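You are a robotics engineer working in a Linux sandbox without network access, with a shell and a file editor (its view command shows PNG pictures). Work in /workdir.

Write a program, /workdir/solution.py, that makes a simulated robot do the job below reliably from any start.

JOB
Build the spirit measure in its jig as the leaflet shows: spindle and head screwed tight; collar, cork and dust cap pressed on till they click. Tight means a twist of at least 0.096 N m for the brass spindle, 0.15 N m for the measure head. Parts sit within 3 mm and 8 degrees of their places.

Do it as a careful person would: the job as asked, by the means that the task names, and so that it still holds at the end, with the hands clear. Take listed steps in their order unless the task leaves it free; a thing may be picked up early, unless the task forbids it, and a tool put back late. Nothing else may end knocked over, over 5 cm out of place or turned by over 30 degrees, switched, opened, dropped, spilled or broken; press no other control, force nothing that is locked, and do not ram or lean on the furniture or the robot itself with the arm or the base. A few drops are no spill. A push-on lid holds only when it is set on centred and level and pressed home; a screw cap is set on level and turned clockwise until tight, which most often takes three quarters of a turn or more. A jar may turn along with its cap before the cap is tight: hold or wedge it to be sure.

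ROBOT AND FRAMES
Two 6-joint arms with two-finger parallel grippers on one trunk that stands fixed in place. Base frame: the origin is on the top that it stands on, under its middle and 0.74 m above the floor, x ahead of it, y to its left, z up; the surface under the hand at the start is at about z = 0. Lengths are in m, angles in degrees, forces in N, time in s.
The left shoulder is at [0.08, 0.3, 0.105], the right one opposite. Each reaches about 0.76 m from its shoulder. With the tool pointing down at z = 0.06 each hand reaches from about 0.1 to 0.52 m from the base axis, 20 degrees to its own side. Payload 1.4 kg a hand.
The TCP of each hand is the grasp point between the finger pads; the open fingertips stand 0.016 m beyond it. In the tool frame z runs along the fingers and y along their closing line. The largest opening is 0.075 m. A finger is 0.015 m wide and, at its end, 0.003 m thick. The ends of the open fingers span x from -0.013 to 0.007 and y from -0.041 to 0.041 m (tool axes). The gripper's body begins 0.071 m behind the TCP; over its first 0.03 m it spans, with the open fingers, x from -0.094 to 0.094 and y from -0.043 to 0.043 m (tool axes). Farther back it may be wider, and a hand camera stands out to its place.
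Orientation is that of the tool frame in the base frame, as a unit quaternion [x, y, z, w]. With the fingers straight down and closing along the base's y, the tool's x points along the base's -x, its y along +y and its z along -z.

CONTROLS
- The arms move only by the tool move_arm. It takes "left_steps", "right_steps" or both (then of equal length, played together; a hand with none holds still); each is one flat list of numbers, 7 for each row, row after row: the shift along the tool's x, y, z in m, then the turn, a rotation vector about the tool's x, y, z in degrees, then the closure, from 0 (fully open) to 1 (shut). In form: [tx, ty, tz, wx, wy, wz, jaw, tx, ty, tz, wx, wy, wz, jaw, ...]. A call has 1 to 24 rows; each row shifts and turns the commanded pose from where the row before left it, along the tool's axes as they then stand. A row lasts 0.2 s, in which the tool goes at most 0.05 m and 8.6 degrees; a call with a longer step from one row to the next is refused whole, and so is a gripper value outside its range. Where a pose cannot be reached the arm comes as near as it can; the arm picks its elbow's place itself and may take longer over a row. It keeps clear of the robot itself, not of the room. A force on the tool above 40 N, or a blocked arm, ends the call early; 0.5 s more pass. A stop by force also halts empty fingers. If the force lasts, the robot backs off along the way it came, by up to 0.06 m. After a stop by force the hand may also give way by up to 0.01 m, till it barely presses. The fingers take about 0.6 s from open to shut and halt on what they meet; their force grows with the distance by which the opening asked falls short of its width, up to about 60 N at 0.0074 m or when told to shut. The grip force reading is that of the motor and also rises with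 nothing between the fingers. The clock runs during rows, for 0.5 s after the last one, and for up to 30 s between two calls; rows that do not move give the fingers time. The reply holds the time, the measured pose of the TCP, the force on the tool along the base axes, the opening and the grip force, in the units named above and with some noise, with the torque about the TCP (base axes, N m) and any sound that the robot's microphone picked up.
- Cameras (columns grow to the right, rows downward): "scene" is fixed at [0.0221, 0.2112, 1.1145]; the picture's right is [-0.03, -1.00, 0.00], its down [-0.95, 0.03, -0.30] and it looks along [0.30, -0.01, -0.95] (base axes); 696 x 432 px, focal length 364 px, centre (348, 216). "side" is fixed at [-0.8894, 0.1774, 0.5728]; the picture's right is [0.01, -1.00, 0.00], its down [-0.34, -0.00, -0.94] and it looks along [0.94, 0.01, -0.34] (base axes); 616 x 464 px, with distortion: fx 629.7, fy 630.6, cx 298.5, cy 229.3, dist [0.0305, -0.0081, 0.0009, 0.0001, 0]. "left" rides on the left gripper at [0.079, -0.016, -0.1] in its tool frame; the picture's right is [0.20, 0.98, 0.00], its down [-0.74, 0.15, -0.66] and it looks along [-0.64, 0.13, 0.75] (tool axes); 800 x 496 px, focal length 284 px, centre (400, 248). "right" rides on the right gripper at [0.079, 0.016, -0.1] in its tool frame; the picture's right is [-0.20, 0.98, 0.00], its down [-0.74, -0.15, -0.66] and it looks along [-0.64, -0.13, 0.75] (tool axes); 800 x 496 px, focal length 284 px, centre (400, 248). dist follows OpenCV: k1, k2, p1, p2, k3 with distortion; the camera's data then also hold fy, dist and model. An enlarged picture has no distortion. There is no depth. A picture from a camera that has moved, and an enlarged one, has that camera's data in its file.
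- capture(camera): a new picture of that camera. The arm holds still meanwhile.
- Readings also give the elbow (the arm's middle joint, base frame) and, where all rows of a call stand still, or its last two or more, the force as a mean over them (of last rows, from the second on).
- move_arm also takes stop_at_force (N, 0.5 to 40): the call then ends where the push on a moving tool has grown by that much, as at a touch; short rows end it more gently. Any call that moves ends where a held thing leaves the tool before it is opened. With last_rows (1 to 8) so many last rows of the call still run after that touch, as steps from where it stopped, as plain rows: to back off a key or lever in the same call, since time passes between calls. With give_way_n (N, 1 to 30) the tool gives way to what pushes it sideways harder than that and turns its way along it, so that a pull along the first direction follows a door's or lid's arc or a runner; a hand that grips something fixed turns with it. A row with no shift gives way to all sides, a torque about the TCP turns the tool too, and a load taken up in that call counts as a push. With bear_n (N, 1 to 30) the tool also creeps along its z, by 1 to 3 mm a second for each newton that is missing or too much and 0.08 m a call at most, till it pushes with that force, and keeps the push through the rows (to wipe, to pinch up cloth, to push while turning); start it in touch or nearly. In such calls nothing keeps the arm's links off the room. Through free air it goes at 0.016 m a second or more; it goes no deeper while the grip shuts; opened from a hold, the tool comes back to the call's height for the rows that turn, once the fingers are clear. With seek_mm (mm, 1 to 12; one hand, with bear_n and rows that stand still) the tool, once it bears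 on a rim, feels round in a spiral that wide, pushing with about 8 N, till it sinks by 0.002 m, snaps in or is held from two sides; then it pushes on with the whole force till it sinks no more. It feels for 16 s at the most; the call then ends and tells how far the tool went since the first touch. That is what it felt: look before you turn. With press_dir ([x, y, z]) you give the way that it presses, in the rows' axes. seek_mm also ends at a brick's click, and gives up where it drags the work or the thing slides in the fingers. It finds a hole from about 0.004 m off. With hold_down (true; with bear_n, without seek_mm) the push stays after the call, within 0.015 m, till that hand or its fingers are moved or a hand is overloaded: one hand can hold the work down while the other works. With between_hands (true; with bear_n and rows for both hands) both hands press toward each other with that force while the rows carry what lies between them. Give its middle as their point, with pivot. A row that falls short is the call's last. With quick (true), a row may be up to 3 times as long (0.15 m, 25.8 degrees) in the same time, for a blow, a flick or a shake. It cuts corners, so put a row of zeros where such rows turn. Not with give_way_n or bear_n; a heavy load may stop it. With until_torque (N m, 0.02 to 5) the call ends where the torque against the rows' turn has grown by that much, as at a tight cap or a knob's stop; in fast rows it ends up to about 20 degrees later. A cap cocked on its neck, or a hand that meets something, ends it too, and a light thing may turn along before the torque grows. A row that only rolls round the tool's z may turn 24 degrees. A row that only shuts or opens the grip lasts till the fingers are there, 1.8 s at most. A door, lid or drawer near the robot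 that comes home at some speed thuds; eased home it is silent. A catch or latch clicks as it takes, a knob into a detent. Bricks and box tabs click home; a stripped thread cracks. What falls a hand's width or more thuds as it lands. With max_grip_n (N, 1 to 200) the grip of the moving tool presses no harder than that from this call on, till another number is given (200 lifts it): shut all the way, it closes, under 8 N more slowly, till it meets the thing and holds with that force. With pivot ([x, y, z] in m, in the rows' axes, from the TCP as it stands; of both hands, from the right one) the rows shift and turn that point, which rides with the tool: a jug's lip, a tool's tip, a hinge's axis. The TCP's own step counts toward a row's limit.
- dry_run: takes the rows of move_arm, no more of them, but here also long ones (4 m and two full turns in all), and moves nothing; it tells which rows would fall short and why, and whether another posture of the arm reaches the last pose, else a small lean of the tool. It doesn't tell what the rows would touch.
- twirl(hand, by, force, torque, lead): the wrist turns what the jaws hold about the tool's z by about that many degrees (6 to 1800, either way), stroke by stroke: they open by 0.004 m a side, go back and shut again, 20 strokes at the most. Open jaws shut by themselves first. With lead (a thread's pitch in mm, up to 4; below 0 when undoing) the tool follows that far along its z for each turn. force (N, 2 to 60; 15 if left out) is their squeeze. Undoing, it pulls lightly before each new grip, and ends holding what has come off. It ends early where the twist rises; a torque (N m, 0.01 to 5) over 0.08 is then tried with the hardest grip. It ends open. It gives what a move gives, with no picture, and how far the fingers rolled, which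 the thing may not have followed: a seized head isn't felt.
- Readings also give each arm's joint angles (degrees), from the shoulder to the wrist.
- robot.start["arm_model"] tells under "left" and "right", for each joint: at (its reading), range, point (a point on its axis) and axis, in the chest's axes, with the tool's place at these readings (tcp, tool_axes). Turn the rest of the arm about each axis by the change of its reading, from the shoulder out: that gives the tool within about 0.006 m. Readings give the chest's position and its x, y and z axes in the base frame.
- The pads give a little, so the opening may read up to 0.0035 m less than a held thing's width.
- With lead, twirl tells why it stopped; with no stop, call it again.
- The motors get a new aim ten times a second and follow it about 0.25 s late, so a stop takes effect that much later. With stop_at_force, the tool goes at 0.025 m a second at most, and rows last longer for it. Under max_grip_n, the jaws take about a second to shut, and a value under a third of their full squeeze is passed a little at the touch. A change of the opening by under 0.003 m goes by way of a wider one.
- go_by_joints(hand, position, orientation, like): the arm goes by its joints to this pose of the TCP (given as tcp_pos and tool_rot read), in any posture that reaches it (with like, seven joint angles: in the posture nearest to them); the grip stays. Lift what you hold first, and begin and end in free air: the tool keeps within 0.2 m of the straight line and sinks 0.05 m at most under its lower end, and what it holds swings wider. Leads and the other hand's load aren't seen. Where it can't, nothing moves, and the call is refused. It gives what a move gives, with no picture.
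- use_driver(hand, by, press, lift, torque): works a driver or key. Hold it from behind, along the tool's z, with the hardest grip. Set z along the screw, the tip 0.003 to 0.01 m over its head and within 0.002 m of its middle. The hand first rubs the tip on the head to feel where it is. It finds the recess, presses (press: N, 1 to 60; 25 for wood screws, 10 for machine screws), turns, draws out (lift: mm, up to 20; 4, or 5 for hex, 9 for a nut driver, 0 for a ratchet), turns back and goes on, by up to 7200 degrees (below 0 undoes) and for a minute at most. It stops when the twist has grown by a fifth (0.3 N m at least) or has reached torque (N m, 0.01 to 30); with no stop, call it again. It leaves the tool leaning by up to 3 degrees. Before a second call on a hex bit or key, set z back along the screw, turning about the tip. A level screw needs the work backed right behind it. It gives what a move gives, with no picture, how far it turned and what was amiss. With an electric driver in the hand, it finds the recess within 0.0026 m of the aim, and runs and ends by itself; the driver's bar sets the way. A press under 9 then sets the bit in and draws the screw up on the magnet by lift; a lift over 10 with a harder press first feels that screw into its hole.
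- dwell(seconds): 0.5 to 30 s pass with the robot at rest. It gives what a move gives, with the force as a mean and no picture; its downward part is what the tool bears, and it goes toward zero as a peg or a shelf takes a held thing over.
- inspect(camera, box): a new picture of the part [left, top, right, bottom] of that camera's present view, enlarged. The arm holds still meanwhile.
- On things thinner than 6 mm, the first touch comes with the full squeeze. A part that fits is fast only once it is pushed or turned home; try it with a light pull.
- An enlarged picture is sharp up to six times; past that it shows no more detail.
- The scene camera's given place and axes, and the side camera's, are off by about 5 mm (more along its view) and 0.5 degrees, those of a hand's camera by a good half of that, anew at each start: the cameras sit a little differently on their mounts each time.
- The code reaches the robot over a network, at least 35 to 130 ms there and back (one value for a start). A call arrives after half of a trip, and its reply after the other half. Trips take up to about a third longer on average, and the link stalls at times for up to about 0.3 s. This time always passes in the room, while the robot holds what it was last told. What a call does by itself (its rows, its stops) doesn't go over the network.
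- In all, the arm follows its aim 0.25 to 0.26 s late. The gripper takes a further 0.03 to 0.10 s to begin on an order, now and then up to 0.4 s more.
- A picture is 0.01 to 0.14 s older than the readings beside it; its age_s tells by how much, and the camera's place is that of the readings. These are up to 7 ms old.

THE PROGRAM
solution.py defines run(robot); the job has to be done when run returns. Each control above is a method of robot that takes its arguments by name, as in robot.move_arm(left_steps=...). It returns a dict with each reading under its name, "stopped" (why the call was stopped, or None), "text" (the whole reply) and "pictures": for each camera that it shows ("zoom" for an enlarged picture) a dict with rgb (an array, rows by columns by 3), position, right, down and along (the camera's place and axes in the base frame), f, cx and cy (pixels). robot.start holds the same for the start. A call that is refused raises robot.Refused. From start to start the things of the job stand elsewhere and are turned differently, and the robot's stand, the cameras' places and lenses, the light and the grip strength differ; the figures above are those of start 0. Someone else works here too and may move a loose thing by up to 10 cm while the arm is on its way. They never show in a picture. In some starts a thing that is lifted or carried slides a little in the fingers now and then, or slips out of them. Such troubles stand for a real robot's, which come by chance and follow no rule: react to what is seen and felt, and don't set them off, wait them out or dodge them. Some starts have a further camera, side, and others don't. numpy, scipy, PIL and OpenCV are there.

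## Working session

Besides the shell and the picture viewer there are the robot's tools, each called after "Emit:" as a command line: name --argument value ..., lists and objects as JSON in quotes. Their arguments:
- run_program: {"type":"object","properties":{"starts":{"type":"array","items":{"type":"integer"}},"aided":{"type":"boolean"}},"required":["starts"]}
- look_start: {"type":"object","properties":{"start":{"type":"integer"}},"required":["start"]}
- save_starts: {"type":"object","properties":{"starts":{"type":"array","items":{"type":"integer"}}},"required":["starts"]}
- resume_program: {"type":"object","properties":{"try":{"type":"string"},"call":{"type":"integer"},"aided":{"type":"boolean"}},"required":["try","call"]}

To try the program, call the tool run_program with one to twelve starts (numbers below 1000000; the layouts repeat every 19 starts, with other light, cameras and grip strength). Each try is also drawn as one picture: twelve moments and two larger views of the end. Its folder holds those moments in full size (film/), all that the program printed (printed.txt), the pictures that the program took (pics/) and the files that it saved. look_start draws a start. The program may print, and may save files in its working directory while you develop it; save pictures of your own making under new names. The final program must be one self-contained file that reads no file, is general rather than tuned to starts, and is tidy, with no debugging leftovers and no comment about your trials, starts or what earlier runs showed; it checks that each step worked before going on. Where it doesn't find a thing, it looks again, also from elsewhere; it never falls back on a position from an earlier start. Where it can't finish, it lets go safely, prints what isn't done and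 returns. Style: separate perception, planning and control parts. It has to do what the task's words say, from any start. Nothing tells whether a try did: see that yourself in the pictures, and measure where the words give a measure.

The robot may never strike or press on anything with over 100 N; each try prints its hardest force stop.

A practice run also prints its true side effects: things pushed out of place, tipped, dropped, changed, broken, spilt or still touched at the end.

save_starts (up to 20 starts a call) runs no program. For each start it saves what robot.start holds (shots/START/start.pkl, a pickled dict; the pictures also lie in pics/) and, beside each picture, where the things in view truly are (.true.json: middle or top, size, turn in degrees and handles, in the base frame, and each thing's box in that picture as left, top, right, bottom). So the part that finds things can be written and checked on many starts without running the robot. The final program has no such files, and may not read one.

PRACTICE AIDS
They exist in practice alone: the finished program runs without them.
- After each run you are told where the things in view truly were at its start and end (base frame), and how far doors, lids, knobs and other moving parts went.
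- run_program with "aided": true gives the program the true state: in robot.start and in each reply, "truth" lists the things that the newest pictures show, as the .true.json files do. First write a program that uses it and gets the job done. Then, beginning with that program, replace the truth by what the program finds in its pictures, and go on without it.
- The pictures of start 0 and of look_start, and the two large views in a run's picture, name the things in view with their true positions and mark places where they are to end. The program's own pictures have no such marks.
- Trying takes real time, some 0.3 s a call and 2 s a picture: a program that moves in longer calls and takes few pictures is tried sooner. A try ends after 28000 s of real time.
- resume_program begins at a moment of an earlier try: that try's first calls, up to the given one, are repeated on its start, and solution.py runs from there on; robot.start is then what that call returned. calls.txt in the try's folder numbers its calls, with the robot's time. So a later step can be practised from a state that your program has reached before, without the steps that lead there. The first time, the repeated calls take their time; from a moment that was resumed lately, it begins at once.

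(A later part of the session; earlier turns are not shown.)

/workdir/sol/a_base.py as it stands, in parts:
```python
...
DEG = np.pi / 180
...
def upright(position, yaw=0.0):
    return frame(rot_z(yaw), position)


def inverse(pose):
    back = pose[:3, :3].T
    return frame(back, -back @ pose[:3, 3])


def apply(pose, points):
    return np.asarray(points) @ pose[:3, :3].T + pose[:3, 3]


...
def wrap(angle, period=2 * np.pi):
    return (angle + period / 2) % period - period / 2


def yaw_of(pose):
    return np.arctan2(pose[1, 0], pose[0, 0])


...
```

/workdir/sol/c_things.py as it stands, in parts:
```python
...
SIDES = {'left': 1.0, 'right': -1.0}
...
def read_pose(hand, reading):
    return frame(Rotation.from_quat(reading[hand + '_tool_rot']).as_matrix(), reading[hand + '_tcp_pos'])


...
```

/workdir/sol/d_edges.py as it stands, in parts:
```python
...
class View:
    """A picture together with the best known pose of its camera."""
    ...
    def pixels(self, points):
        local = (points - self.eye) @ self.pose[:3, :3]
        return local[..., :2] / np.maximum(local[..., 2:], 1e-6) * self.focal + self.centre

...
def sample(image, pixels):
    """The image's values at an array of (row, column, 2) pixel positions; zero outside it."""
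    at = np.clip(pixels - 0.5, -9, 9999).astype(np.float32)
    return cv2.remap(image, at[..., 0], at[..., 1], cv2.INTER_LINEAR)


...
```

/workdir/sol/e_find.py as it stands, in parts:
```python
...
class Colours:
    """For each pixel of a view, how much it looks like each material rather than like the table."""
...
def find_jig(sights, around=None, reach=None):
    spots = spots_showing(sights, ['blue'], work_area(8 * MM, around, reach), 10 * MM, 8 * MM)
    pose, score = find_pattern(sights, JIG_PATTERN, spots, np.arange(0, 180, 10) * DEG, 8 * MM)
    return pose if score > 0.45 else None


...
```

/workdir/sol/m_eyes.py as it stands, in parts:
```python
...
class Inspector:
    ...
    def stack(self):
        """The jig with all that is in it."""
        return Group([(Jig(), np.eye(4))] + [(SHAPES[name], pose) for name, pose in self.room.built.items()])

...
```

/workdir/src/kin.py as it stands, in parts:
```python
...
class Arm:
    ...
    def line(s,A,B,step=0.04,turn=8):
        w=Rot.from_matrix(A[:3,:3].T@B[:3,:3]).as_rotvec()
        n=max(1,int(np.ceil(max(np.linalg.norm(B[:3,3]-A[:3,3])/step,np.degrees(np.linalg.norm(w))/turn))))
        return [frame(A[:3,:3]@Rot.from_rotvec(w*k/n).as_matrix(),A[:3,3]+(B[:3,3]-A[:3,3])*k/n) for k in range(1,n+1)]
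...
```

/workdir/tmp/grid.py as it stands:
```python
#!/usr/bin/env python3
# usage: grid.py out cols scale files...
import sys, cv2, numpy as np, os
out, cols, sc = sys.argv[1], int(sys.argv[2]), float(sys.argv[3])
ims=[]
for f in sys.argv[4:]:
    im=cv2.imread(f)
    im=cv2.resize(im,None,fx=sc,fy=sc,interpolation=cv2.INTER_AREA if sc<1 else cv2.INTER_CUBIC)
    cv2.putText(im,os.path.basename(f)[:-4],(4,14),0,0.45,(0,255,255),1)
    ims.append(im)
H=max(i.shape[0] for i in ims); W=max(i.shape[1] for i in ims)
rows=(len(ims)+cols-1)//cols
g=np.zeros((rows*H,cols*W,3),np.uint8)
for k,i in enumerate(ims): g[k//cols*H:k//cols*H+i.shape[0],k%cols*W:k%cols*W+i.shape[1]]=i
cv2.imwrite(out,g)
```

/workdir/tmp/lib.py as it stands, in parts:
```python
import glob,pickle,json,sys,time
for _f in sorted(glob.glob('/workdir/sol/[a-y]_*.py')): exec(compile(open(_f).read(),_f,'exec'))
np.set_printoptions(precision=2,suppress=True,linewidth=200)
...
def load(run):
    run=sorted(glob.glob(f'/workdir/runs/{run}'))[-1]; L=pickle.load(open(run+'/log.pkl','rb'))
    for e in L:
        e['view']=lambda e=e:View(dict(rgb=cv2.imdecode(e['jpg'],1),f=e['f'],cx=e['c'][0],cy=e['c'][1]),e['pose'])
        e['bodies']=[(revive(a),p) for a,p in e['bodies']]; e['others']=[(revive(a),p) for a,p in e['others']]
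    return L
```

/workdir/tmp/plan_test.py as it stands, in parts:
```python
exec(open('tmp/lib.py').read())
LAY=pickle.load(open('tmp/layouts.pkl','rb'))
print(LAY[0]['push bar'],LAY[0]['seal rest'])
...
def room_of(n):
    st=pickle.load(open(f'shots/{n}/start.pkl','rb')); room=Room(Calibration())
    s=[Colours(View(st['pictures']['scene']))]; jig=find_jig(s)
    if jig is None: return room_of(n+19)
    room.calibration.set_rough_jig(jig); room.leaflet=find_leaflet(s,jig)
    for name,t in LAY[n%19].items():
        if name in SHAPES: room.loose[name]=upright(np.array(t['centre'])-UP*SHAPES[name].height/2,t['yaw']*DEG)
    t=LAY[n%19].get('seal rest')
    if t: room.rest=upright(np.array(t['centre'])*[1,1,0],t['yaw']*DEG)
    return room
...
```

```bash
cd /workdir && cat sol/j_arm.py sol/l_survey.py
```

```text
# ======================================================================================
# Control
# ======================================================================================

class Friction:
    """By how much an arm's joints trail their command. It grows with the load and is learned on the way."""
    WIDTH = np.array([.56, .56, .56, 1.27, 1.24, 1.02]) * DEG
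    WIDTH_PER_TORQUE = np.array([0, .132, .132, .33, .33, 0]) * DEG
    SAG_PER_TORQUE = np.array([0, -.03, -.025, -.05, 0, 0]) * DEG
    PULSE_START = np.array([.08, 0, -.16, -.24, -.06, -.17]) * DEG
    PULSE_GAIN = np.array([.53, .9, .76, .6, .64, .57])

    def __init__(self, hand):
        self.hand, self.sag, self.width, self.local = hand, np.zeros(6), self.WIDTH.copy(), np.zeros((2, 6))

    def lead(self, joints, way):
        """The command's lead over joints that turn the given way, from -1 through 0 to 1."""
        torques = Chain(self.hand, joints).gravity_torques()
        return self.sag + self.SAG_PER_TORQUE * torques + way * (self.width + self.WIDTH_PER_TORQUE * abs(torques))

    def pulse(self, joints, change, way):
        """The lead which, kept up for two rows, turns resting joints by a small change."""
        excess = np.minimum(abs(change) / self.PULSE_GAIN, abs(change) + 0.5 * DEG)
        return self.lead(joints, way) + way * (self.PULSE_START + self.local[(way > 0) * 1, range(6)] + excess)

    def learn_move(self, way, short):
        short = np.clip(short, -DEG, DEG) * abs(way)
        self.sag, self.width = self.sag + 0.08 * short, self.width + 0.12 * short * way
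        self.local *= 0.7

    def learn_pulse(self, way, short):
        short = np.clip(short * way, -0.4 * DEG, 0.4 * DEG) / self.PULSE_GAIN
        self.local[(way > 0) * 1, range(6)] += 0.45 * short
        self.local[(way <= 0) * 1, range(6)] += 0.15 * short


class Arm:
    """One arm, moved in true poses. It leads its sticky joints by as much as they trail."""

    def __init__(self, robot, hand, room):
        self.robot, self.hand, self.room, self.calibration = robot, hand, room, room.calibration
        self.joints, self.sense = read_joints(hand, robot.start), np.zeros(6)
        self.load = None
        self.friction = Friction(hand)
        self.command, self.closure = self.joints.copy(), 0.0
        self._commanded_pose = read_pose(hand, robot.start)
        picture = robot.start['pictures'][hand]
        self._given_mount = inverse(Chain(hand, self.joints).tool) @ camera_pose(picture)
        self.mount, self._lens = self._given_mount, picture
        self._take(robot.start)

    # ---- state

    @property
    def chain(self):
        return self.calibration.chain(self.hand, self.joints, self.sense)

    @property
    def pose(self):
        return self.chain.tool

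    @property
    def fingers(self):
        return Fingers(self.opening), self.pose

    def spheres(self, opening=None):
        spheres = hand_spheres(self.hand, self.opening if opening is None else opening)
        return spheres if self.load is None else np.vstack([spheres, load_spheres(*self.load)])

    def _note_joints(self, joints):
        self.sense, self.joints = sense_after(self.sense, joints - self.joints), joints

    def _take(self, reading):
        self.reading, self.opening = reading, reading[self.hand + '_gripper_width']
        self._note_joints(read_joints(self.hand, reading))
        chain = self.chain
        tool = moved_spheres(chain.tool, hand_spheres(self.hand, self.opening))
        self.room.arms[self.hand] = np.vstack([tool[tool[:, 3] > 7 * MM], link_spheres(chain)])

    # ---- pictures

    def look(self, points=None, margin=10 * MM):
        """A picture of the hand's camera, enlarged round the points if there are any."""
        if points is None:
            picture = self.robot.capture(camera=self.hand)['pictures'][self.hand]
        else:
            wide = View(self._lens, self.pose @ self.mount)
            picture = self.robot.inspect(camera=self.hand, box=zoom_box(wide, points, margin))['pictures']['zoom']
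        self._note_joints(joints_for(self.hand, camera_pose(picture) @ inverse(self._given_mount)))
        return View(picture, self.pose @ self.mount)

    # ---- rows

    def play(self, commands, **options):
        """Plays one row for each set of commanded motor angles; False if that was stopped early."""
        rows, pose = [], self._commanded_pose
        for joints in commands:
            goal = Chain(self.hand, joints).tool
            move = untwist(inverse(pose) @ goal)
            count = int(max(np.linalg.norm(move[:3]) / 0.048, np.linalg.norm(move[3:]) / (8.2 * DEG))) + 1
            for following in [pose @ twist(move * k / count) for k in range(1, count + 1)]:
                step = np.round(untwist(inverse(pose) @ following), 9)
                rows.append(([*step[:3], *np.degrees(step[3:]), self.closure], following))
                pose = following
        self.command, self.heard = commands[-1], ''
        for first in range(0, len(rows), 24):
            steps = [float(value) for row, _ in rows[first:first + 24] for value in row]
            self._take(self.robot.move_arm(**{self.hand + '_steps': steps}, **options))
            self._commanded_pose = rows[first:first + 24][-1][1]
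            self.heard += self.reading['text']
            if self.reading['stopped']:
                self.resume()
                return False
        return True

    def resume(self):
        """Commands the pose where the arm stands, after a call that left the command unknown."""
        self.command = self.joints + self.friction.lead(self.joints, 0)
        pose = Chain(self.hand, self.command).tool
        self._take(self.robot.go_by_joints(
            hand=self.hand, position=pose[:3, 3].tolist(), like=self.reading[self.hand + '_joint angles'],
            orientation=Rotation.from_matrix(pose[:3, :3]).as_quat().tolist()))
        self._commanded_pose = pose

    def set_opening(self, opening):
        """Sets the opening that the next rows ask for."""
        self.closure = float(np.clip(1 - opening / FULL_OPENING, 0, 1))

    def hold_still(self, rows=1, **options):
        return self.play([self.command] * rows, **options)

    def open_to(self, opening):
        self.set_opening(opening)
        self.hold_still()

    def shut(self, force):
        self.set_opening(0)
        self.hold_still(2, max_grip_n=force)

    # ---- moves

    def joints_along(self, poses):
        """The motor angles from here through the poses, and the way that each joint last turns."""
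        path, sense = [self.joints], self.sense
        for pose in poses:
            joints = self.calibration.motor_joints(self.hand, pose, 7 * DEG)
            if joints is None:
                raise Failure(f'the {self.hand} hand cannot reach that far')
            play = self.calibration.play(self.hand)
            sense = sense_after(sense, joints - play * sense - path[-1])
            path.append(joints - play * sense)
        return np.array(path), sense

    def follow(self, poses, free=True, **options):
        """Goes through the poses, one row each, and comes to rest at the last."""
        path, sense = self.joints_along(poses)
        path = np.vstack([path[:-1], path[-1] + 0.3 * (path[-2] - path[-1]), path[-1]])
        way = np.clip(np.diff(path, axis=0) / (0.04 * DEG), -1, 1)
        commands = [joints + self.friction.lead(joints, w) for joints, w in zip(path[1:], way)]
        done = self.play([*commands, commands[-1], path[-1] + self.friction.lead(path[-1], 0)], **options)
        if done:
            self.sense = sense
        if done and free:
            steady = (abs(path[-1] - path[max(0, len(path) - 6)]) > 1.5 * DEG) & (abs(way[-1]) == 1)
            self.friction.learn_move(way[-1] * steady, path[-1] - self.joints)
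            DATA.append(('move', self.hand, way[-1] * steady, path[-1] - self.joints, path[-1] - path[-3]))
        return done

    def travel(self, goal):
        """Goes to the goal by a free way."""
        return self.follow(plan_route(self.room, self.hand, self.pose, goal, self.spheres()))

    def slide(self, goal, step=12 * MM, **options):
        """Goes to the goal in a straight line."""
        return self.follow(straight_path(self.pose, goal, step), **options)

    def nudge(self, change):
        """Turns joints by small angles with a short pulse, which friction does not swallow."""
        start, way = self.joints, np.sign(change) * (abs(change) > 0.06 * DEG)
        pulse = start + self.friction.pulse(start, change, way)
        if self.play([pulse, pulse, start + change * abs(way) + self.friction.lead(start, 0)]):
            self.friction.learn_pulse(way, start + change - self.joints)
            DATA.append(('nudge', self.hand, change, self.joints - start))

    def dip(self, point, depth):
        """Lowers a point of the tool by the shoulder alone, so that the other joints stay stuck."""
        chain, way = self.chain, np.eye(6)[1]
        change = way * depth / -chain.jacobian(apply(chain.tool, point))[2, 1]
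        start = self.joints + self.friction.lead(self.joints, way)
        commands = [start + change * share for share in (.35, .7, 1, 1)]
        return self.play([*commands, commands[-1] - way * 0.5 * DEG])

    def lean_on(self, point, force, rows=2):
        """Pushes at a point of the tool with a force, by commanding each joint to bear its share."""
        chain = self.chain
        torques = chain.jacobian(apply(chain.tool, point))[:3].T @ force
        start, goal = self.command, self.joints + self.friction.lead(self.joints, 0) + torques / STIFFNESS
        return self.play([start + (goal - start) * (k + 1) / rows for k in range(rows)])

    def correction(self, goal, point, slack=1.0 * DEG):
        """The joint changes that take a point of the tool to where it is in the goal pose.

        Few joints are used where the orientation allows it, since each one that moves adds scatter.
        """
        chain = self.chain
        here = apply(chain.tool, point)
        miss = np.r_[apply(goal, point) - here, untwist(goal @ inverse(chain.tool))[3:]]
        jacobian = chain.jacobian(here)
        for used in ([3, 4], [1, 3, 4], [1, 3, 4, 5], [0, 1, 3, 4, 5], [1, 2, 3, 4, 5]):
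            weights = np.repeat([1 / (0.1 * MM), 1 / slack], 3)
            change = np.zeros(6)
            change[used] = np.linalg.lstsq(jacobian[:, used] * weights[:, None], miss * weights, rcond=None)[0]
            left = miss - jacobian @ change
            if np.linalg.norm(left[:3]) < 0.5 * MM and np.linalg.norm(left[3:]) < slack:
                break
        else:
            change = np.linalg.solve(jacobian.T @ jacobian + 1e-7 * np.eye(6), jacobian.T @ miss)
        way = np.sign(change) * (abs(change) > 0.08 * DEG)
        return change - self.calibration.play(self.hand) * (way - self.sense) * abs(way) * 0.5


def sense_after(sense, turn):
    """Where joints stand in their play, from -1 to 1, after the motors have turned."""
    return np.clip(sense + turn / (0.2 * DEG) * (abs(turn) > 0.05 * DEG), -1, 1)


def zoom_box(view, points, margin):
    """The part of a view, in its own proportions, that holds the points and a margin round them."""
    points = np.reshape(points, (-1, 3))
    pixels = np.clip(view.pixels(points), 0, view.size)
    room = margin * view.focal / max(view.depths(points).min(), 0.05)
    share = np.clip(((np.ptp(pixels, axis=0) + 2 * room) / view.size).max(), 1 / 5.9, 0.95)
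    half = view.size * share / 2
    middle = np.clip((pixels.min(0) + pixels.max(0)) / 2, half, view.size - half)
    return [int(round(v)) for v in (*(middle - half), *(middle + half))]


def blind_spots(view, groups):
    """The pixels of a view that are covered by groups of spheres."""
    mask = np.zeros(view.rgb.shape[:2], np.uint8)
    for spheres in groups:
        depths = view.depths(spheres[:, :3])
        for (x, y), depth, radius in zip(view.pixels(spheres[:, :3]), depths, spheres[:, 3]):
            if depth > 2 * radius and max(abs(x), abs(y)) < 9999:
                cv2.circle(mask, (int(x), int(y)), int(view.focal * radius / depth) + 2, 1, -1)
    return mask


def finger_mask(view, arm):
    """The pixels of a hand camera's view that its own fingers cover."""
    mask = np.zeros(view.rgb.shape[:2], np.uint8)
    for side in (-1, 1):
        sections = [[(Fingers.EDGE - x, side * (arm.opening / 2 + y), Fingers.TIP - back)
                     for x in (0, width) for y in (0, thickness)]
                    for back, width, thickness in zip(Fingers.BACK, Fingers.WIDTH, Fingers.THICKNESS)]
        for lower, upper in zip(sections, sections[1:]):
            pixels = view.pixels(apply(arm.pose, lower + upper))
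            cv2.fillConvexPoly(mask, cv2.convexHull(pixels.astype(np.int32)), 1)
    return cv2.dilate(mask, np.ones((5, 5), np.uint8))


class Lookout:
    """Takes the pictures from which the room and the arms' errors are learned."""
    JIG_CORNERS = level_border(.065, .04, .005, .065)

    def __init__(self, robot, room, arms):
        self.robot, self.room, self.arms = robot, room, arms

    def hand_sight(self, arm, points=None, margin=10 * MM):
        view = arm.look(points, margin)
        return Colours(view, finger_mask(view, arm))

    def scene_sight(self, zoom=1):
        """The scene camera's view, pieced together from enlarged tiles over the work area."""
        view = View(self.robot.capture(camera='scene')['pictures']['scene'])
        if zoom > 1:
            width, height = view.size
            mosaic = cv2.resize(view.rgb, None, fx=zoom, fy=zoom, interpolation=cv2.INTER_LINEAR)
            wanted = view.pixels(work_area(0.04, self.room.jig[:3, 3], 0.48))
            for column, row in sorted({tuple(tile) for tile in (wanted[view.shows(wanted)] * zoom // view.size).astype(int)}):
                box = [int(v) // zoom for v in (column * width, row * height, (column + 1) * width, (row + 1) * height)]
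                tile = self.robot.inspect(camera='scene', box=box)['pictures']['zoom']
                scale = view.focal * zoom / tile['f']
                x, y = view.centre * zoom - np.array([tile['cx'], tile['cy']]) * scale + (scale - 1) / 2
                cv2.warpAffine(np.asarray(tile['rgb'], np.float32), np.array([[scale, 0, x], [0, scale, y]]),
                               mosaic.shape[1::-1], mosaic, cv2.INTER_LINEAR, cv2.BORDER_TRANSPARENT)
            view = View(dict(rgb=mosaic, f=view.focal * zoom, cx=view.centre[0] * zoom, cy=view.centre[1] * zoom), view.pose)
        return Colours(view, blind_spots(view, [spheres * [1, 1, 1, 0.8] for spheres in self.room.arms.values()]))

    def measure_mount(self, arm):
        """Finds where the hand's camera sits from how it sees the fingers."""
        tool, spread = inverse(arm.mount), np.repeat([3 * MM, 0.3 * DEG], 3)
        for opening in (FULL_OPENING, 20 * MM, 45 * MM):
            arm.open_to(opening)
            tips = apply(arm.pose, [(0, y * (opening / 2 + 10 * MM), z) for y in (-1, 1) for z in (-.025, .015)])
            view, edges = arm.look(tips), FingerEdges(arm.opening)
            fit = fit_outline(view, edges, view.pose @ tool, spread, search=8 * MM)
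            fit = fit_outline(view, edges, view.pose @ tool, spread, start=fit.pose)
            note('mount', arm.hand, fit.support, untwist(arm._given_mount @ inverse(view.pose) @ fit.pose) * 1000, view=view, bodies=[(edges, fit.pose)])
            if fit.support > 0.45:
                tool, spread = inverse(view.pose) @ fit.pose, fit.covariance * 1.5
                arm.mount = inverse(tool)
        return np.ndim(spread) == 2

    def sight_jig(self, arm):
        """Takes a picture of the jig and learns from it; False if the jig was not made out."""
        room, calibration = self.room, self.room.calibration
        first = calibration.count(arm.hand) == 0
        doubt = 50 * MM if first else 25 * MM
        view = arm.look(apply(room.jig, self.JIG_CORNERS), doubt * 0.8)
        fit = fit_jig(view, room.jig, [arm.fingers, *room.bodies()], doubt)
        note('jig', arm.hand, fit.support, untwist(inverse(room.jig) @ fit.pose) * np.repeat([1000, 1 / DEG], 3), view=view, bodies=[(Jig(), fit.pose)])
        if fit.support < 0.48:
            return False
        calibration.learn(arm.hand, arm.joints, arm.sense, fit)
        return True

    def calibrate(self, arm):
        measured = False
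        for count in (VIEWS, 2 * VIEWS):
            for pose in calibration_poses(self.room, arm.hand, count):
                arm.travel(pose)
                measured = measured or self.measure_mount(arm)
                if measured:
                    self.sight_jig(arm)
                if self.room.calibration.count(arm.hand) >= VIEWS:
                    return
        if self.room.calibration.count(arm.hand) < 2:
            raise Failure(f'the {arm.hand} hand could not find its bearings on the jig')

    def park(self, arm):
        arm.travel(parking_pose(self.room, arm.hand))

    def find_fixtures(self, sights):
        room = self.room
        jig = find_jig(sights)
        if jig is not None:
            room.calibration.set_rough_jig(jig)
            room.leaflet = find_leaflet(sights, jig)
```

```bash
cd /workdir && cat sol/m_eyes.py sol/n_hands.py tmp/dev.py tmp/run_b.py
```

```text
def part_corners(name, pose):
    shape = SHAPES[name]
    return apply(pose, [(x * shape.extent, y * shape.radius, z) for x in (-1, 1) for y in (-1, 1)
                        for z in (0, shape.height)])


class Inspector:
    """Measures single parts, loose, held or built in, with a hand's camera."""

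    def __init__(self, room):
        self.room = room

    def locate(self, arm, name, before=None):
        """Corrects a loose part's pose, perhaps building on an earlier fit; None if it is not there."""
        guess, doubt = self.room.loose[name], 25 * MM if before is None else 3 * MM
        spread = standing_spread(name, doubt)
        if before is not None:
            spread = before.covariance + np.diag(np.square([.8 * MM, .8 * MM, .5 * MM, .3 * DEG, .3 * DEG, .3 * DEG]))
        view = arm.look(part_corners(name, guess), doubt)
        fit = best_fit(view, SHAPES[name], guess, spread, [arm.fingers, *self.room.bodies((name,))], doubt)
        note('locate', name, fit.support, (fit.position - guess[:3, 3]) * 1000, 'z', fit.position[2] * 1000, view=view, bodies=[(SHAPES[name], fit.pose)], others=[arm.fingers])
        if fit.support < 0.3:
            return None
        self.room.loose[name] = fit.pose
        return fit

    def measure_hold(self, arm, name, doubt):
        """Corrects the pose of the part in the hand; False if it was not made out."""
        shape, held = arm.load
        view = arm.look(part_corners(name, arm.pose @ held), 4 * doubt)
        fit = fit_held(view, name, arm.pose, held, [arm.fingers], doubt)
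        new = inverse(arm.pose) @ fit.pose
        note('held', name, fit.support, new[:3, 3] * 1000, (new - held)[:3, 3] * 1000, new[:2, 2] / DEG, view=view, bodies=[(shape, fit.pose)], others=[arm.fingers])
        if fit.support < 0.3:
            return False
        arm.load = shape, new
        return True

    def check_hold(self, arm, name, view):
        """Measures the part in the hand anew if the view shows that it has slid."""
        shape, held = arm.load
        fit = fit_held(view, name, arm.pose, held, [arm.fingers], 0.7 * MM)
        slid = np.linalg.norm(fit.position - apply(arm.pose, held[:3, 3]))
        note('check', fit.support, slid * 1000)
        if fit.support < 0.3 or slid > 0.8 * MM + shape.roughness:
            self.measure_hold(arm, name, 2 * MM)

    def stack(self):
        """The jig with all that is in it."""
        return Group([(Jig(), np.eye(4))] + [(SHAPES[name], pose) for name, pose in self.room.built.items()])

    def stack_corners(self):
        top = stack_top(self.room)
        half = Jig.HALF if top < 0.08 else Jig.BLOCK[:2]
        return apply(self.room.jig, np.vstack([level_border(*half, max(top - 0.09, 0), 0.02), UP * top]))

    def sight_axis(self, arm, name, jig):
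        """The jig's pose and that of the part which guides the held one, as this hand sees them."""
        room, guide = self.room, STEPS[name].guide
        shape, held = arm.load
        view = arm.look(np.vstack([self.stack_corners(), part_corners(name, arm.pose @ held)]), 5 * MM)
        self.check_hold(arm, name, view)
        others = [arm.fingers, (shape, arm.pose @ arm.load[1])]
        middle = frame(None, UP * max(stack_top(room) - 0.04, 0))
        stack = Group([(self.stack(), inverse(middle))])
        fit = best_fit(view, stack, jig @ middle, np.array([1.5 * MM, 1.5 * MM, 0.8 * MM, .4 * DEG, .4 * DEG, .4 * DEG]), others, 4 * MM)
        jig = fit.pose @ inverse(middle)
        note('stack', fit.support, untwist(inverse(room.jig @ middle) @ fit.pose) * np.repeat([1000, 1 / DEG], 3), view=view, bodies=[(stack, fit.pose)], others=others)
        if guide == 'jig':
            return jig, jig
        others += [(SHAPES[other], jig @ pose) for other, pose in room.built.items() if other != guide]
        fit = fit_outline(view, SHAPES[guide], jig @ room.built[guide], np.array([.4 * MM, .4 * MM, .15 * MM, .4 * DEG, .4 * DEG, .3 * DEG]), others, reach=1.0 * MM)
        note('guide', fit.support, fit.points, untwist(inverse(jig) @ fit.pose) * np.repeat([1000, 1 / DEG], 3))
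        return jig, fit.pose

    def measure_seat(self, arm, name, jig, yaw):
        """The pose, in the jig's frame, of a part that has just been put in, and how well it was seen."""
        room, shape = self.room, SHAPES[name]
        seat = upright(UP * STEPS[name].seat * MM, yaw)
        view = arm.look(np.vstack([self.stack_corners(), part_corners(name, room.jig @ seat)]), 8 * MM)
        middle = frame(None, UP * max(stack_top(room) - 0.04, 0))
        stack = Group([(self.stack(), inverse(middle))])
        fit = best_fit(view, stack, jig @ middle, np.array([1.5 * MM, 1.5 * MM, 0.8 * MM, .4 * DEG, .4 * DEG, .4 * DEG]), [arm.fingers, (shape, jig @ seat)], 4 * MM)
        jig = fit.pose @ inverse(middle)
        part = best_fit(view, shape, jig @ seat, np.array([.5 * MM, .5 * MM, 3 * MM, 1 * DEG, 1 * DEG, 1 * DEG]), [arm.fingers, (stack, fit.pose)], 6 * MM)
        note('seat', name, fit.support, part.support, untwist(inverse(jig) @ part.pose) * np.repeat([1000, 1 / DEG], 3), view=view, bodies=[(stack, fit.pose), (shape, part.pose)], others=[arm.fingers])
        return inverse(jig) @ part.pose, part.support


class Handler:
    """Takes parts from the table and puts them down."""
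    GRIP = 20

    def __init__(self, room, inspector):
        self.room, self.inspector = room, inspector

    def take(self, arm, name, grasp):
        room = self.room
        arm.set_opening(wide_opening(name))
        arm.travel(grasp.hover)
        fit = self.inspector.locate(arm, name)
        if fit is None:
            raise Failure(f'the {name} is not where it was seen')
        fit.covariance += np.diag(np.square([1 * MM, 1 * MM, 1 * MM, 0, 0, 0]))
        fit = self.inspector.locate(arm, name, fit) or fit
        for attempt in range(5):
            goal = grasp_pose(name, room.loose[name], grasp.heading, grasp.tilt)
            tip = UP * FINGERTIP
            miss = rot_z(-grasp.heading) @ (apply(goal, tip) - apply(arm.pose, tip))
            note('reach', miss * 1000, arm.reading[arm.hand + '_wrist_force'])
            if np.all(abs(miss) < np.array([2.5, 2, 1.0 if STEPS[name].grip < 2 else 1.6]) * MM):
                break
            if np.linalg.norm(miss) > 5 * MM:
                arm.slide(goal)
                fit = self.inspector.locate(arm, name, fit) or fit
            else:
                arm.nudge(arm.correction(goal, tip, 2 * DEG))
        held = centred(inverse(arm.pose) @ room.loose[name], name)
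        arm.shut(self.GRIP)
        note('shut', name, arm.opening * 1000, arm.reading[arm.hand + '_finger_force'])
        if not -4.5 * MM < arm.opening - STEPS[name].width * MM < 2 * MM:
            raise Failure(f'the fingers missed the {name}')
        del room.loose[name]
        arm.load = SHAPES[name], held
        arm.slide(shifted(arm.pose, grasp.retreat))
        self.inspector.measure_hold(arm, name, 0.7 * MM)

    def put_down(self, arm, name, grasp, spot):
        held = arm.load[1]
        yaw = grasp.heading - heading_and_tilt(inverse(held))[0]
        goal = upright(spot, yaw) @ inverse(held)
        arm.travel(shifted(goal, grasp.retreat))
        self.inspector.check_hold(arm, name, arm.look(part_corners(name, arm.pose @ held)))
        goal = upright(spot, yaw) @ inverse(arm.load[1])
        arm.slide(shifted(goal, UP * 5 * MM))
        foot = arm.load[1][:3, 3]
        for _ in range(5):
            before = apply(arm.pose, foot)[2]
            arm.dip(foot, 4 * MM)
            note('lower', before * 1000, apply(arm.pose, foot)[2] * 1000)
            if before - apply(arm.pose, foot)[2] < 1.5 * MM:
                break
        part = arm.pose @ arm.load[1]
        self.room.loose[name], arm.load = upright(part[:3, 3] * [1, 1, 0], yaw_of(part)), None
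        arm.open_to(wide_opening(name))
        arm.slide(shifted(arm.pose, grasp.retreat))


class Fitter:
    """Puts the part that a hand holds into the jig."""

    def __init__(self, room, inspector, arm, name):
        self.room, self.inspector, self.arm, self.name, self.step = room, inspector, arm, name, STEPS[name]
        self.plan = plan_fitting(room, arm.hand, name, arm.load[1])
        if self.plan is None:
            raise Failure(f'the {name} cannot be brought to the jig as it is held')
        self.yaw, self.jig = self.plan.yaw, room.jig
        self.axis = room.jig @ room.built.get(self.step.guide, np.eye(4))
        self.held = arm.load[1]

    @property
    def foot(self):
        return self.held[:3, 3]

    @property
    def height(self):
        """The height of the part's foot in the jig."""
        return apply(inverse(self.jig), apply(self.arm.pose, self.foot))[2]

    def on_axis(self, height, yaw=None):
        """The tool's pose with the part's foot on the axis at that height in the jig."""
        base = apply(inverse(self.jig), self.axis[:3, 3])[2]
        part = self.axis @ upright(UP * (height - base), (self.yaw if yaw is None else yaw) - yaw_of(self.axis))
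        return part @ inverse(self.held)

    def look(self):
        self.jig, self.axis = self.inspector.sight_axis(self.arm, self.name, self.jig)
        self.held = self.arm.load[1]
        if SHAPES[self.name].bar is not None:
            self.yaw += wrap(yaw_of(self.jig) - self.yaw, np.pi)

    def line_up(self, gap, tolerance):
        """Brings the foot to a gap over the entry, on the arc along which the shoulder will lower it."""
        arm = self.arm
        for attempt in range(9):
            if attempt % 3 == 0 or not seen:
                self.look()
            seen = True
            arc = arm.chain.jacobian(apply(arm.pose, self.foot))[:3, 1]
            arc = arc / arc[2] * [1, 1, 0]
            over = self.height - self.step.entry * MM
            wanted = np.clip(over, gap - 1.2 * MM, gap + 1.5 * MM)
            goal = shifted(self.on_axis(self.step.entry * MM + wanted), arc * (wanted + 0.5 * MM))
            miss = apply(goal, self.foot) - apply(arm.pose, self.foot)
            turn = untwist(goal @ inverse(arm.pose))[3:]
            note('line', miss * 1000, turn / DEG, 'over', over * 1000)
            if np.linalg.norm(miss) < tolerance and np.linalg.norm(turn) < 1.8 * DEG:
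                return True
            if np.linalg.norm(miss) > 5 * MM or np.linalg.norm(turn) > 4 * DEG:
                arm.slide(goal, 5 * MM)
                seen = False
            else:
                arm.nudge(arm.correction(goal, self.foot))
        return False

    def bring(self):
        arm, top, entry = self.arm, stack_top(self.room), self.step.entry * MM
        arm.travel(self.on_axis(top + 8 * MM))
        self.look()
        if top > entry + 2 * MM:
            miss = apply(self.on_axis(self.height), self.foot) - apply(arm.pose, self.foot)
            if np.linalg.norm(miss) > 1.2 * MM:
                arm.nudge(arm.correction(self.on_axis(self.height), self.foot))
        arm.slide(self.on_axis(entry + 4.5 * MM), 8 * MM)

    def enter(self):
        for attempt in range(4):
            self.line_up(3.5 * MM, 0.5 * MM)
            self.arm.dip(self.foot, self.height - self.step.entry * MM + 4 * MM)
            self.report('dip')
            if self.height < (self.step.entry - 1.8) * MM or self.step.action in ('screw', 'let in'):
                return
            self.arm.slide(self.on_axis((self.step.entry + 4.5) * MM), 4 * MM)
        raise Failure(f'the {self.name} does not go in')

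    def report(self, word):
        arm = self.arm
        local = apply(inverse(self.axis), apply(arm.pose, self.foot))
        note(word, 'h', self.height * 1000, 'off', local[:2] * 1000, 'lean', lean_of(inverse(self.axis) @ arm.pose @ self.held) / DEG, 'yaw', wrap(yaw_of(arm.pose @ self.held) - self.plan.yaw) / DEG, 'w', arm.opening * 1000, arm.reading[arm.hand + '_wrist_force'], arm.reading[arm.hand + '_wrist_torque'], (arm.command - arm.joints) / DEG)

    def lower(self):
        self.arm.slide(self.on_axis((self.step.seat - 1.5) * MM), 4 * MM, free=False)
        self.report('lower')
        note('lowered', view=self.arm.look(self.inspector.stack_corners()), bodies=[(SHAPES[self.name], self.arm.pose @ self.held)], others=[self.arm.fingers])

    def press(self):
        for force in (3, 6, 10, 14, 18, 23, 28, 33):
            self.arm.lean_on(self.foot, -UP * force)
            self.report('press %d' % force)
            if 'click' in self.arm.heard:
                break
        self.arm.lean_on(self.foot, np.zeros(3))
        self.report('eased')

    def screw(self):
        arm = self.arm
        for stroke in range(8):
            height = self.height
            yaws = self.yaw - np.linspace(0, self.plan.stroke, int(self.plan.stroke / (6 * DEG)) + 1)
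            done = arm.follow([self.on_axis(height - 2 * MM, yaw) for yaw in yaws[1:]], free=False, until_torque=1.3 * self.step.twist)
            self.report('stroke')
            if not done:
                break
            height = self.height
            arm.open_to(self.step.width * MM + 12 * MM)
            arm.follow([self.on_axis(height + 0.5 * MM, yaw) for yaw in yaws[::-1]])
            self.report('back')
            arm.shut(Handler.GRIP)
            self.report('shut')

    def let_go(self):
        arm, room = self.arm, self.room
        yaw = yaw_of(inverse(self.jig) @ arm.pose @ self.held)
        arm.load = None
        arm.open_to(wide_opening(self.name))
        top = max(stack_top(room), self.step.seat * MM + SHAPES[self.name].height)
        arm.slide(shifted(arm.pose, UP * (top + 6 * MM - apply(arm.pose, UP * FINGERTIP)[2])))
        seat, support = self.inspector.measure_seat(arm, self.name, self.jig, yaw)
        room.built[self.name] = seat if support > 0.35 else upright(UP * self.step.seat * MM, yaw)

    def run(self):
        self.bring()
        self.enter()
        if self.step.action in ('set', 'press'):
            self.lower()
        if self.step.action == 'press':
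            self.press()
        if self.step.action == 'screw':
            self.screw()
        self.let_go()

import pickle, time
np.set_printoptions(precision=2, suppress=True, linewidth=220)
LOG = []; TEXT = []; DATA = []; ROBOT = [None]; CLOCK = [0.0]
def fmt(a):
    if isinstance(a, (float, np.floating)): return '%.2f' % a
    return str(a)
def note(*words, view=None, bodies=(), others=()):
    line = '%5.0f ' % CLOCK[0] + ' '.join(fmt(w) for w in words)
    if view is not None:
        im = view.rgb.clip(0, 255).astype(np.uint8)
        LOG.append(dict(text=line, jpg=cv2.imencode('.webp', im, [cv2.IMWRITE_WEBP_QUALITY, 101])[1], f=view.focal, c=view.centre, pose=view.pose, bodies=[(describe(s), p) for s, p in bodies], others=[(describe(s), p) for s, p in others]))
        line = '[%d] ' % (len(LOG) - 1) + line
    TEXT.append(line)
def describe(s):
    for n, t in SHAPES.items():
        if t is s: return n
    if isinstance(s, Group): return ('Group', [(describe(a), p) for a, p in s.bodies])
    if isinstance(s, Fingers): return (type(s).__name__, s.half * 2)
    return (type(s).__name__,)
class Spy:
    def __init__(s, robot): s._r = robot; s.start = robot.start; s.Refused = robot.Refused; s.truth = {t['name']: t for t in robot.start.get('truth', [])}; s.n = 0
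    def __getattr__(s, name):
        def call(**k):
            r = getattr(s._r, name)(**k); s.n += 1
            CLOCK[0] = r.get('time_s', CLOCK[0])
            s.truth.update({t['name']: t for t in r.get('truth', [])})
            extra = [l for l in r['text'].split('\n') if l and not l.startswith(('left_', 'right_', 'time_s', 'chest')) and 'joints allow' not in l and 'joints allow' not in l] if name not in ('inspect', 'capture') else []
            if extra or r.get('stopped'): note('  call', s.n, name, r.get('stopped'), extra)
            return r
        return call
def save():
    pickle.dump(LOG, open('log.pkl', 'wb')); pickle.dump(DATA, open('data.pkl', 'wb')); open('notes.txt', 'w').write('\n'.join(TEXT) + '\n')
Room.on_table = lambda self, spots: np.ones(len(spots), bool)
def truth_line(robot, names):
    robot.capture(camera='scene')
    note('TRUTH', [(n, np.round(np.array(robot.truth[n]['foot_top_z']) * 1000), robot.truth[n]['tilt'], robot.truth[n]['centre'][:2]) for n in names if n in robot.truth])
def run(robot):
    robot = Spy(robot)
    try:
        room = Room(Calibration()); arms = {h: Arm(robot, h, room) for h in SIDES}; look = Lookout(robot, room, arms)
        look.find_fixtures([look.scene_sight()])
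        for a in arms.values(): look.park(a)
        s = look.scene_sight(3); note('scene', view=s.view); LOG[-1]['seen'] = s.seen > 0
        look.find_fixtures([s])
        for name, t in robot.truth.items():
            if name in SHAPES: room.loose[name] = upright(np.array(t['centre']) - UP * SHAPES[name].height / 2, t['yaw'] * DEG)
        t = robot.truth['seal rest']; room.rest = upright(np.array(t['centre']) * [1, 1, 0], t['yaw'] * DEG)
        insp = Inspector(room); handler = Handler(room, insp); ready = set(); last = [None]
        def use(hand):
            a = arms[hand]
            if last[0] is not None and last[0] is not a: look.park(last[0])
            last[0] = a
            if hand not in ready:
                look.calibrate(a); ready.add(hand)
                v = room.calibration.values[a.hand]; note(a.hand, v[:18] / DEG, v[18:21] * 1000, v[21:] / DEG, room.jig[:2, 3] * 1000)
            return a
        for h in sorted(SIDES, key=lambda h: -stance_of(h, room.jig)[0]): use(h)
        for name in list(STEPS)[:UPTO]:
            note('=====', name, 'call', robot.n)
            g = plan_direct(room, name, room.loose[name], list(SIDES))
            if g is None:
                take, put = plan_relay(room, name, list(SIDES)); a = use(take.hand)
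                spot = (put.pose @ inverse(take.pose) @ room.loose[name])[:3, 3] * [1, 1, 0]
                note('relay', take.hand, take.tilt / DEG, spot)
                handler.take(a, name, take); handler.put_down(a, name, put, spot)
                g = plan_direct(room, name, room.loose[name], list(SIDES))
            a = use(g.hand); note('grasp', g.hand, g.tilt / DEG, g.heading / DEG)
            handler.take(a, name, g)
            Fitter(room, insp, a, name).run()
            truth_line(robot, [name])
        look.park(last[0])
    finally:
        save()
UPTO = 11; VIEWS = 8
```

```bash
cd /workdir && ls shots/9/pics shots/13/pics; python tmp/grid.py tmp/a.png 3 1 shots/9/pics/000_scene.png shots/13/pics/000_scene.png shots/16/pics/000_scene.png shots/10/pics/000_scene.png shots/2/pics/000_scene.png shots/4/pics/000_scene.png
```

```text
shots/13/pics:
000_left.json
000_left.png
000_left.true.json
000_right.json
000_right.png
000_right.true.json
000_scene.json
000_scene.png
000_scene.true.json
000_side.json
000_side.png
000_side.true.json

shots/9/pics:
000_left.json
000_left.png
000_left.true.json
000_right.json
000_right.png
000_right.true.json
000_scene.json
000_scene.png
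000_scene.true.json
000_side.json
000_side.png
000_side.true.json
```

View /workdir/tmp/a.png

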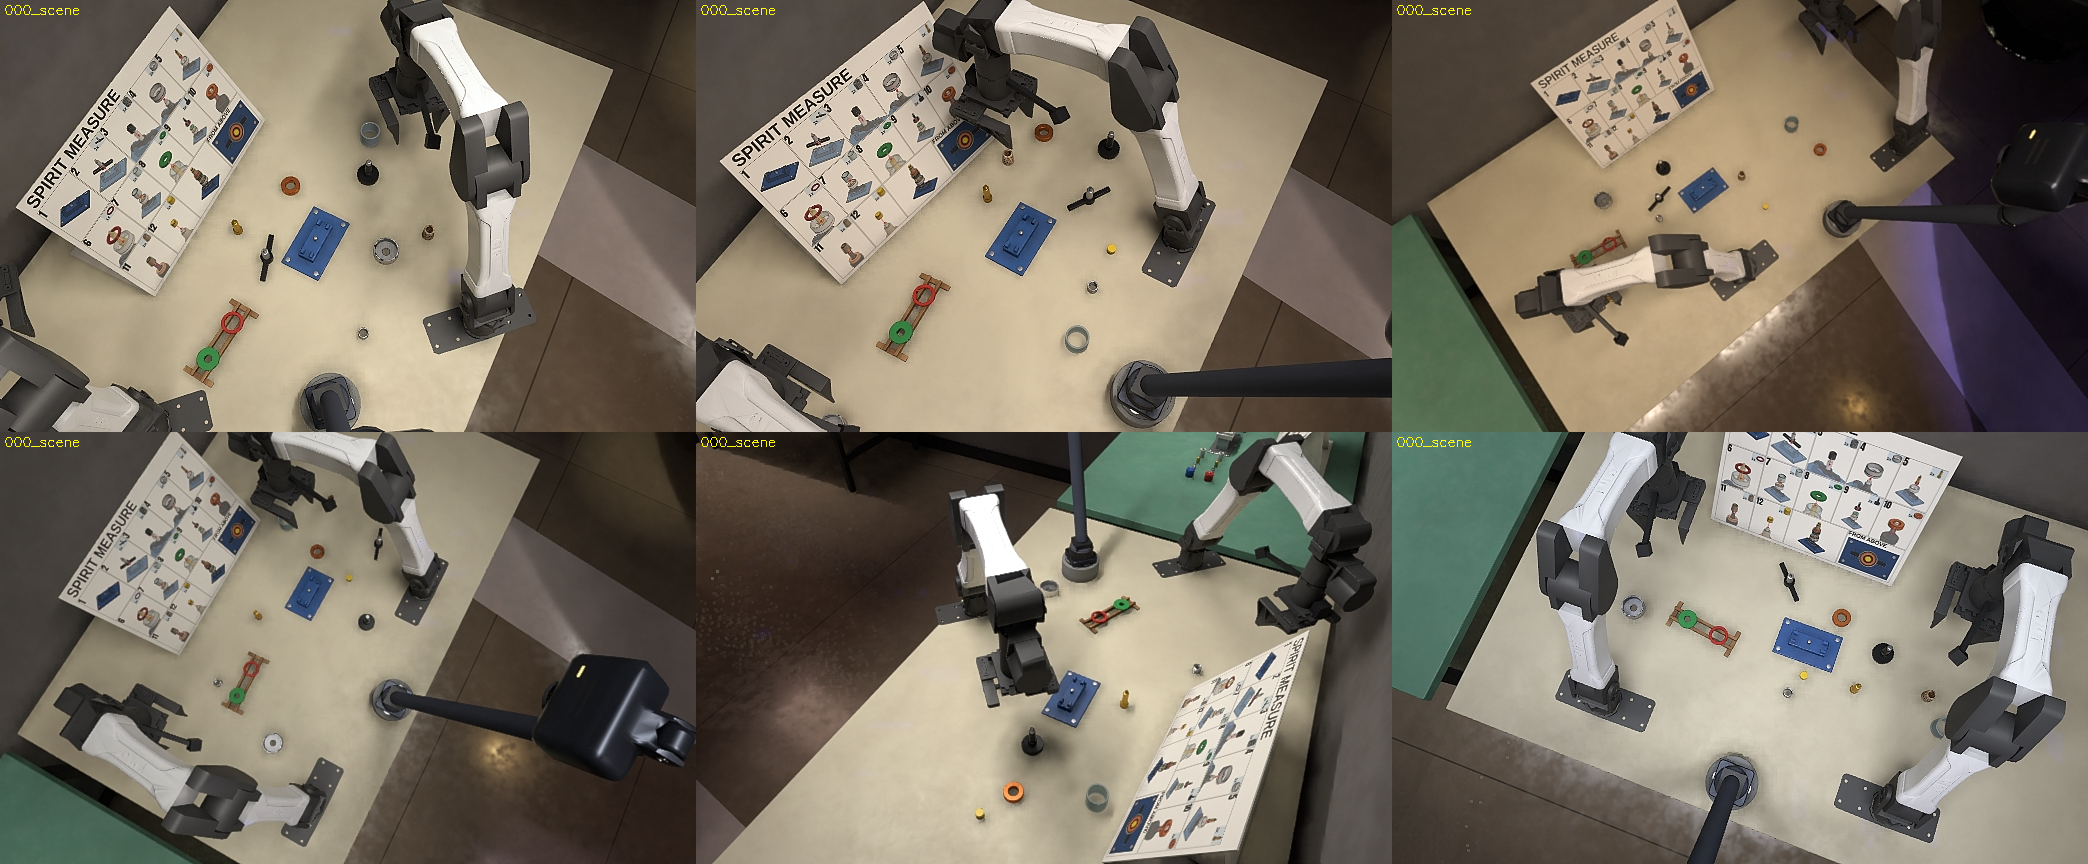

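```bash
cd /workdir && cat > tmp/table_test.py <<'E'
import sys, pickle, glob
exec(''.join(open(f).read() for f in sorted(glob.glob('sol/[a-y]_*.py'))))
np.set_printoptions(precision=3, suppress=True, linewidth=200)
L=pickle.load(open('tmp/layouts.pkl','rb'))
tiles=[]
for n in range(19):
    st=pickle.load(open(f'shots/{n}/start.pkl','rb'))
    v=View(st['pictures']['scene']); c=Colours(v)
    jig=find_jig([c])
    if jig is None: print(n,'nojig'); continue
    if jig[:3,1]@jig[:3,3]<0: jig=jig@upright([0,0,0],np.pi)
    lf=L[n].get('leaflet') or [t for k,t in L[n].items() if 'leaf' in k][0]
    print(n, jig[:2,3], round(yaw_of(jig)/DEG), 'leaflet', apply(inverse(jig),np.array(lf['centre']))[:2], round(wrap(lf['yaw']*DEG-yaw_of(jig),np.pi)/DEG), 'origin', inverse(jig)[:2,3])
    g=np.stack(np.meshgrid(np.arange(-.9,.9,.004),np.arange(.7,-.6,-.004)),-1); g=np.dstack([g,0*g[...,0]])
    im=sample(v.rgb,v.pixels(apply(jig,g))).astype(np.uint8)
    for y in (.3,.4,.5): cv2.line(im,(0,int((.7-y)/.004)),(450,int((.7-y)/.004)),(255,0,0),1)
    for h in SIDES:
        p=apply(inverse(jig),st[h+'_tcp_pos']); cv2.circle(im,(int((p[0]+.9)/.004),int((.7-p[1])/.004)),5,(0,255,255),2)
    cv2.putText(im,str(n),(5,20),0,.7,(255,255,0),2); tiles.append(im)
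while len(tiles)%4: tiles.append(tiles[0]*0)
cv2.imwrite('tmp/a.png',np.vstack([np.hstack(tiles[i:i+4]) for i in range(0,len(tiles),4)])[...,::-1])
E
python tmp/table_test.py
```

```text
0 [0.392 0.172] -134 leaflet [-0.099  0.311] -4 origin [ 0.397 -0.16 ]
1 [ 0.368 -0.206] -45 leaflet [0.029 0.299] 2 origin [-0.406 -0.115]
2 [ 0.394 -0.168] -44 leaflet [0.088 0.301] -4 origin [-0.399 -0.156]
3 [ 0.318 -0.164] -90 leaflet [-0.062  0.311] -6 origin [-0.164 -0.318]
4 [ 0.316 -0.054] -90 leaflet [-0.085  0.284] -2 origin [-0.054 -0.316]
5 [ 0.257 -0.221] -91 leaflet [0.023 0.302] 7 origin [-0.216 -0.262]
6 [ 0.411 -0.178] -45 leaflet [0.096 0.279] 8 origin [-0.417 -0.165]
7 [ 0.4   -0.158] -45 leaflet [-0.091  0.308] -6 origin [-0.394 -0.171]
8 [ 0.308 -0.14 ] -89 leaflet [-0.022  0.296] 1 origin [-0.143 -0.307]
9 [ 0.282 -0.055] -44 leaflet [-0.006  0.317] 0 origin [-0.24  -0.158]
10 [ 0.322 -0.156] -89 leaflet [-0.093  0.304] 0 origin [-0.16  -0.321]
11 [0.396 0.164] -136 leaflet [-0.022  0.287] -3 origin [ 0.398 -0.161]
12 [ 0.411 -0.167] -45 leaflet [-0.032  0.328] -7 origin [-0.409 -0.173]
13 [ 0.318 -0.143] -89 leaflet [-0.004  0.285] -12 origin [-0.146 -0.317]
14 [0.398 0.159] -135 leaflet [-0.105  0.231] 6 origin [ 0.393 -0.169]
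15 [0.441 0.016] 1 leaflet [0.104 0.291] -13 origin [-0.441 -0.011]Traceback (most recent call last):
  File "/workdir/tmp/table_test.py", line 12, in <module>
    lf=L[n].get('leaflet') or [t for k,t in L[n].items() if 'leaf' in k][0]
                              ~~~~~~~~~~~~~~~~~~~~~~~~~~~~~~~~~~~~~~~~~~^^^
IndexError: list index out of range
```

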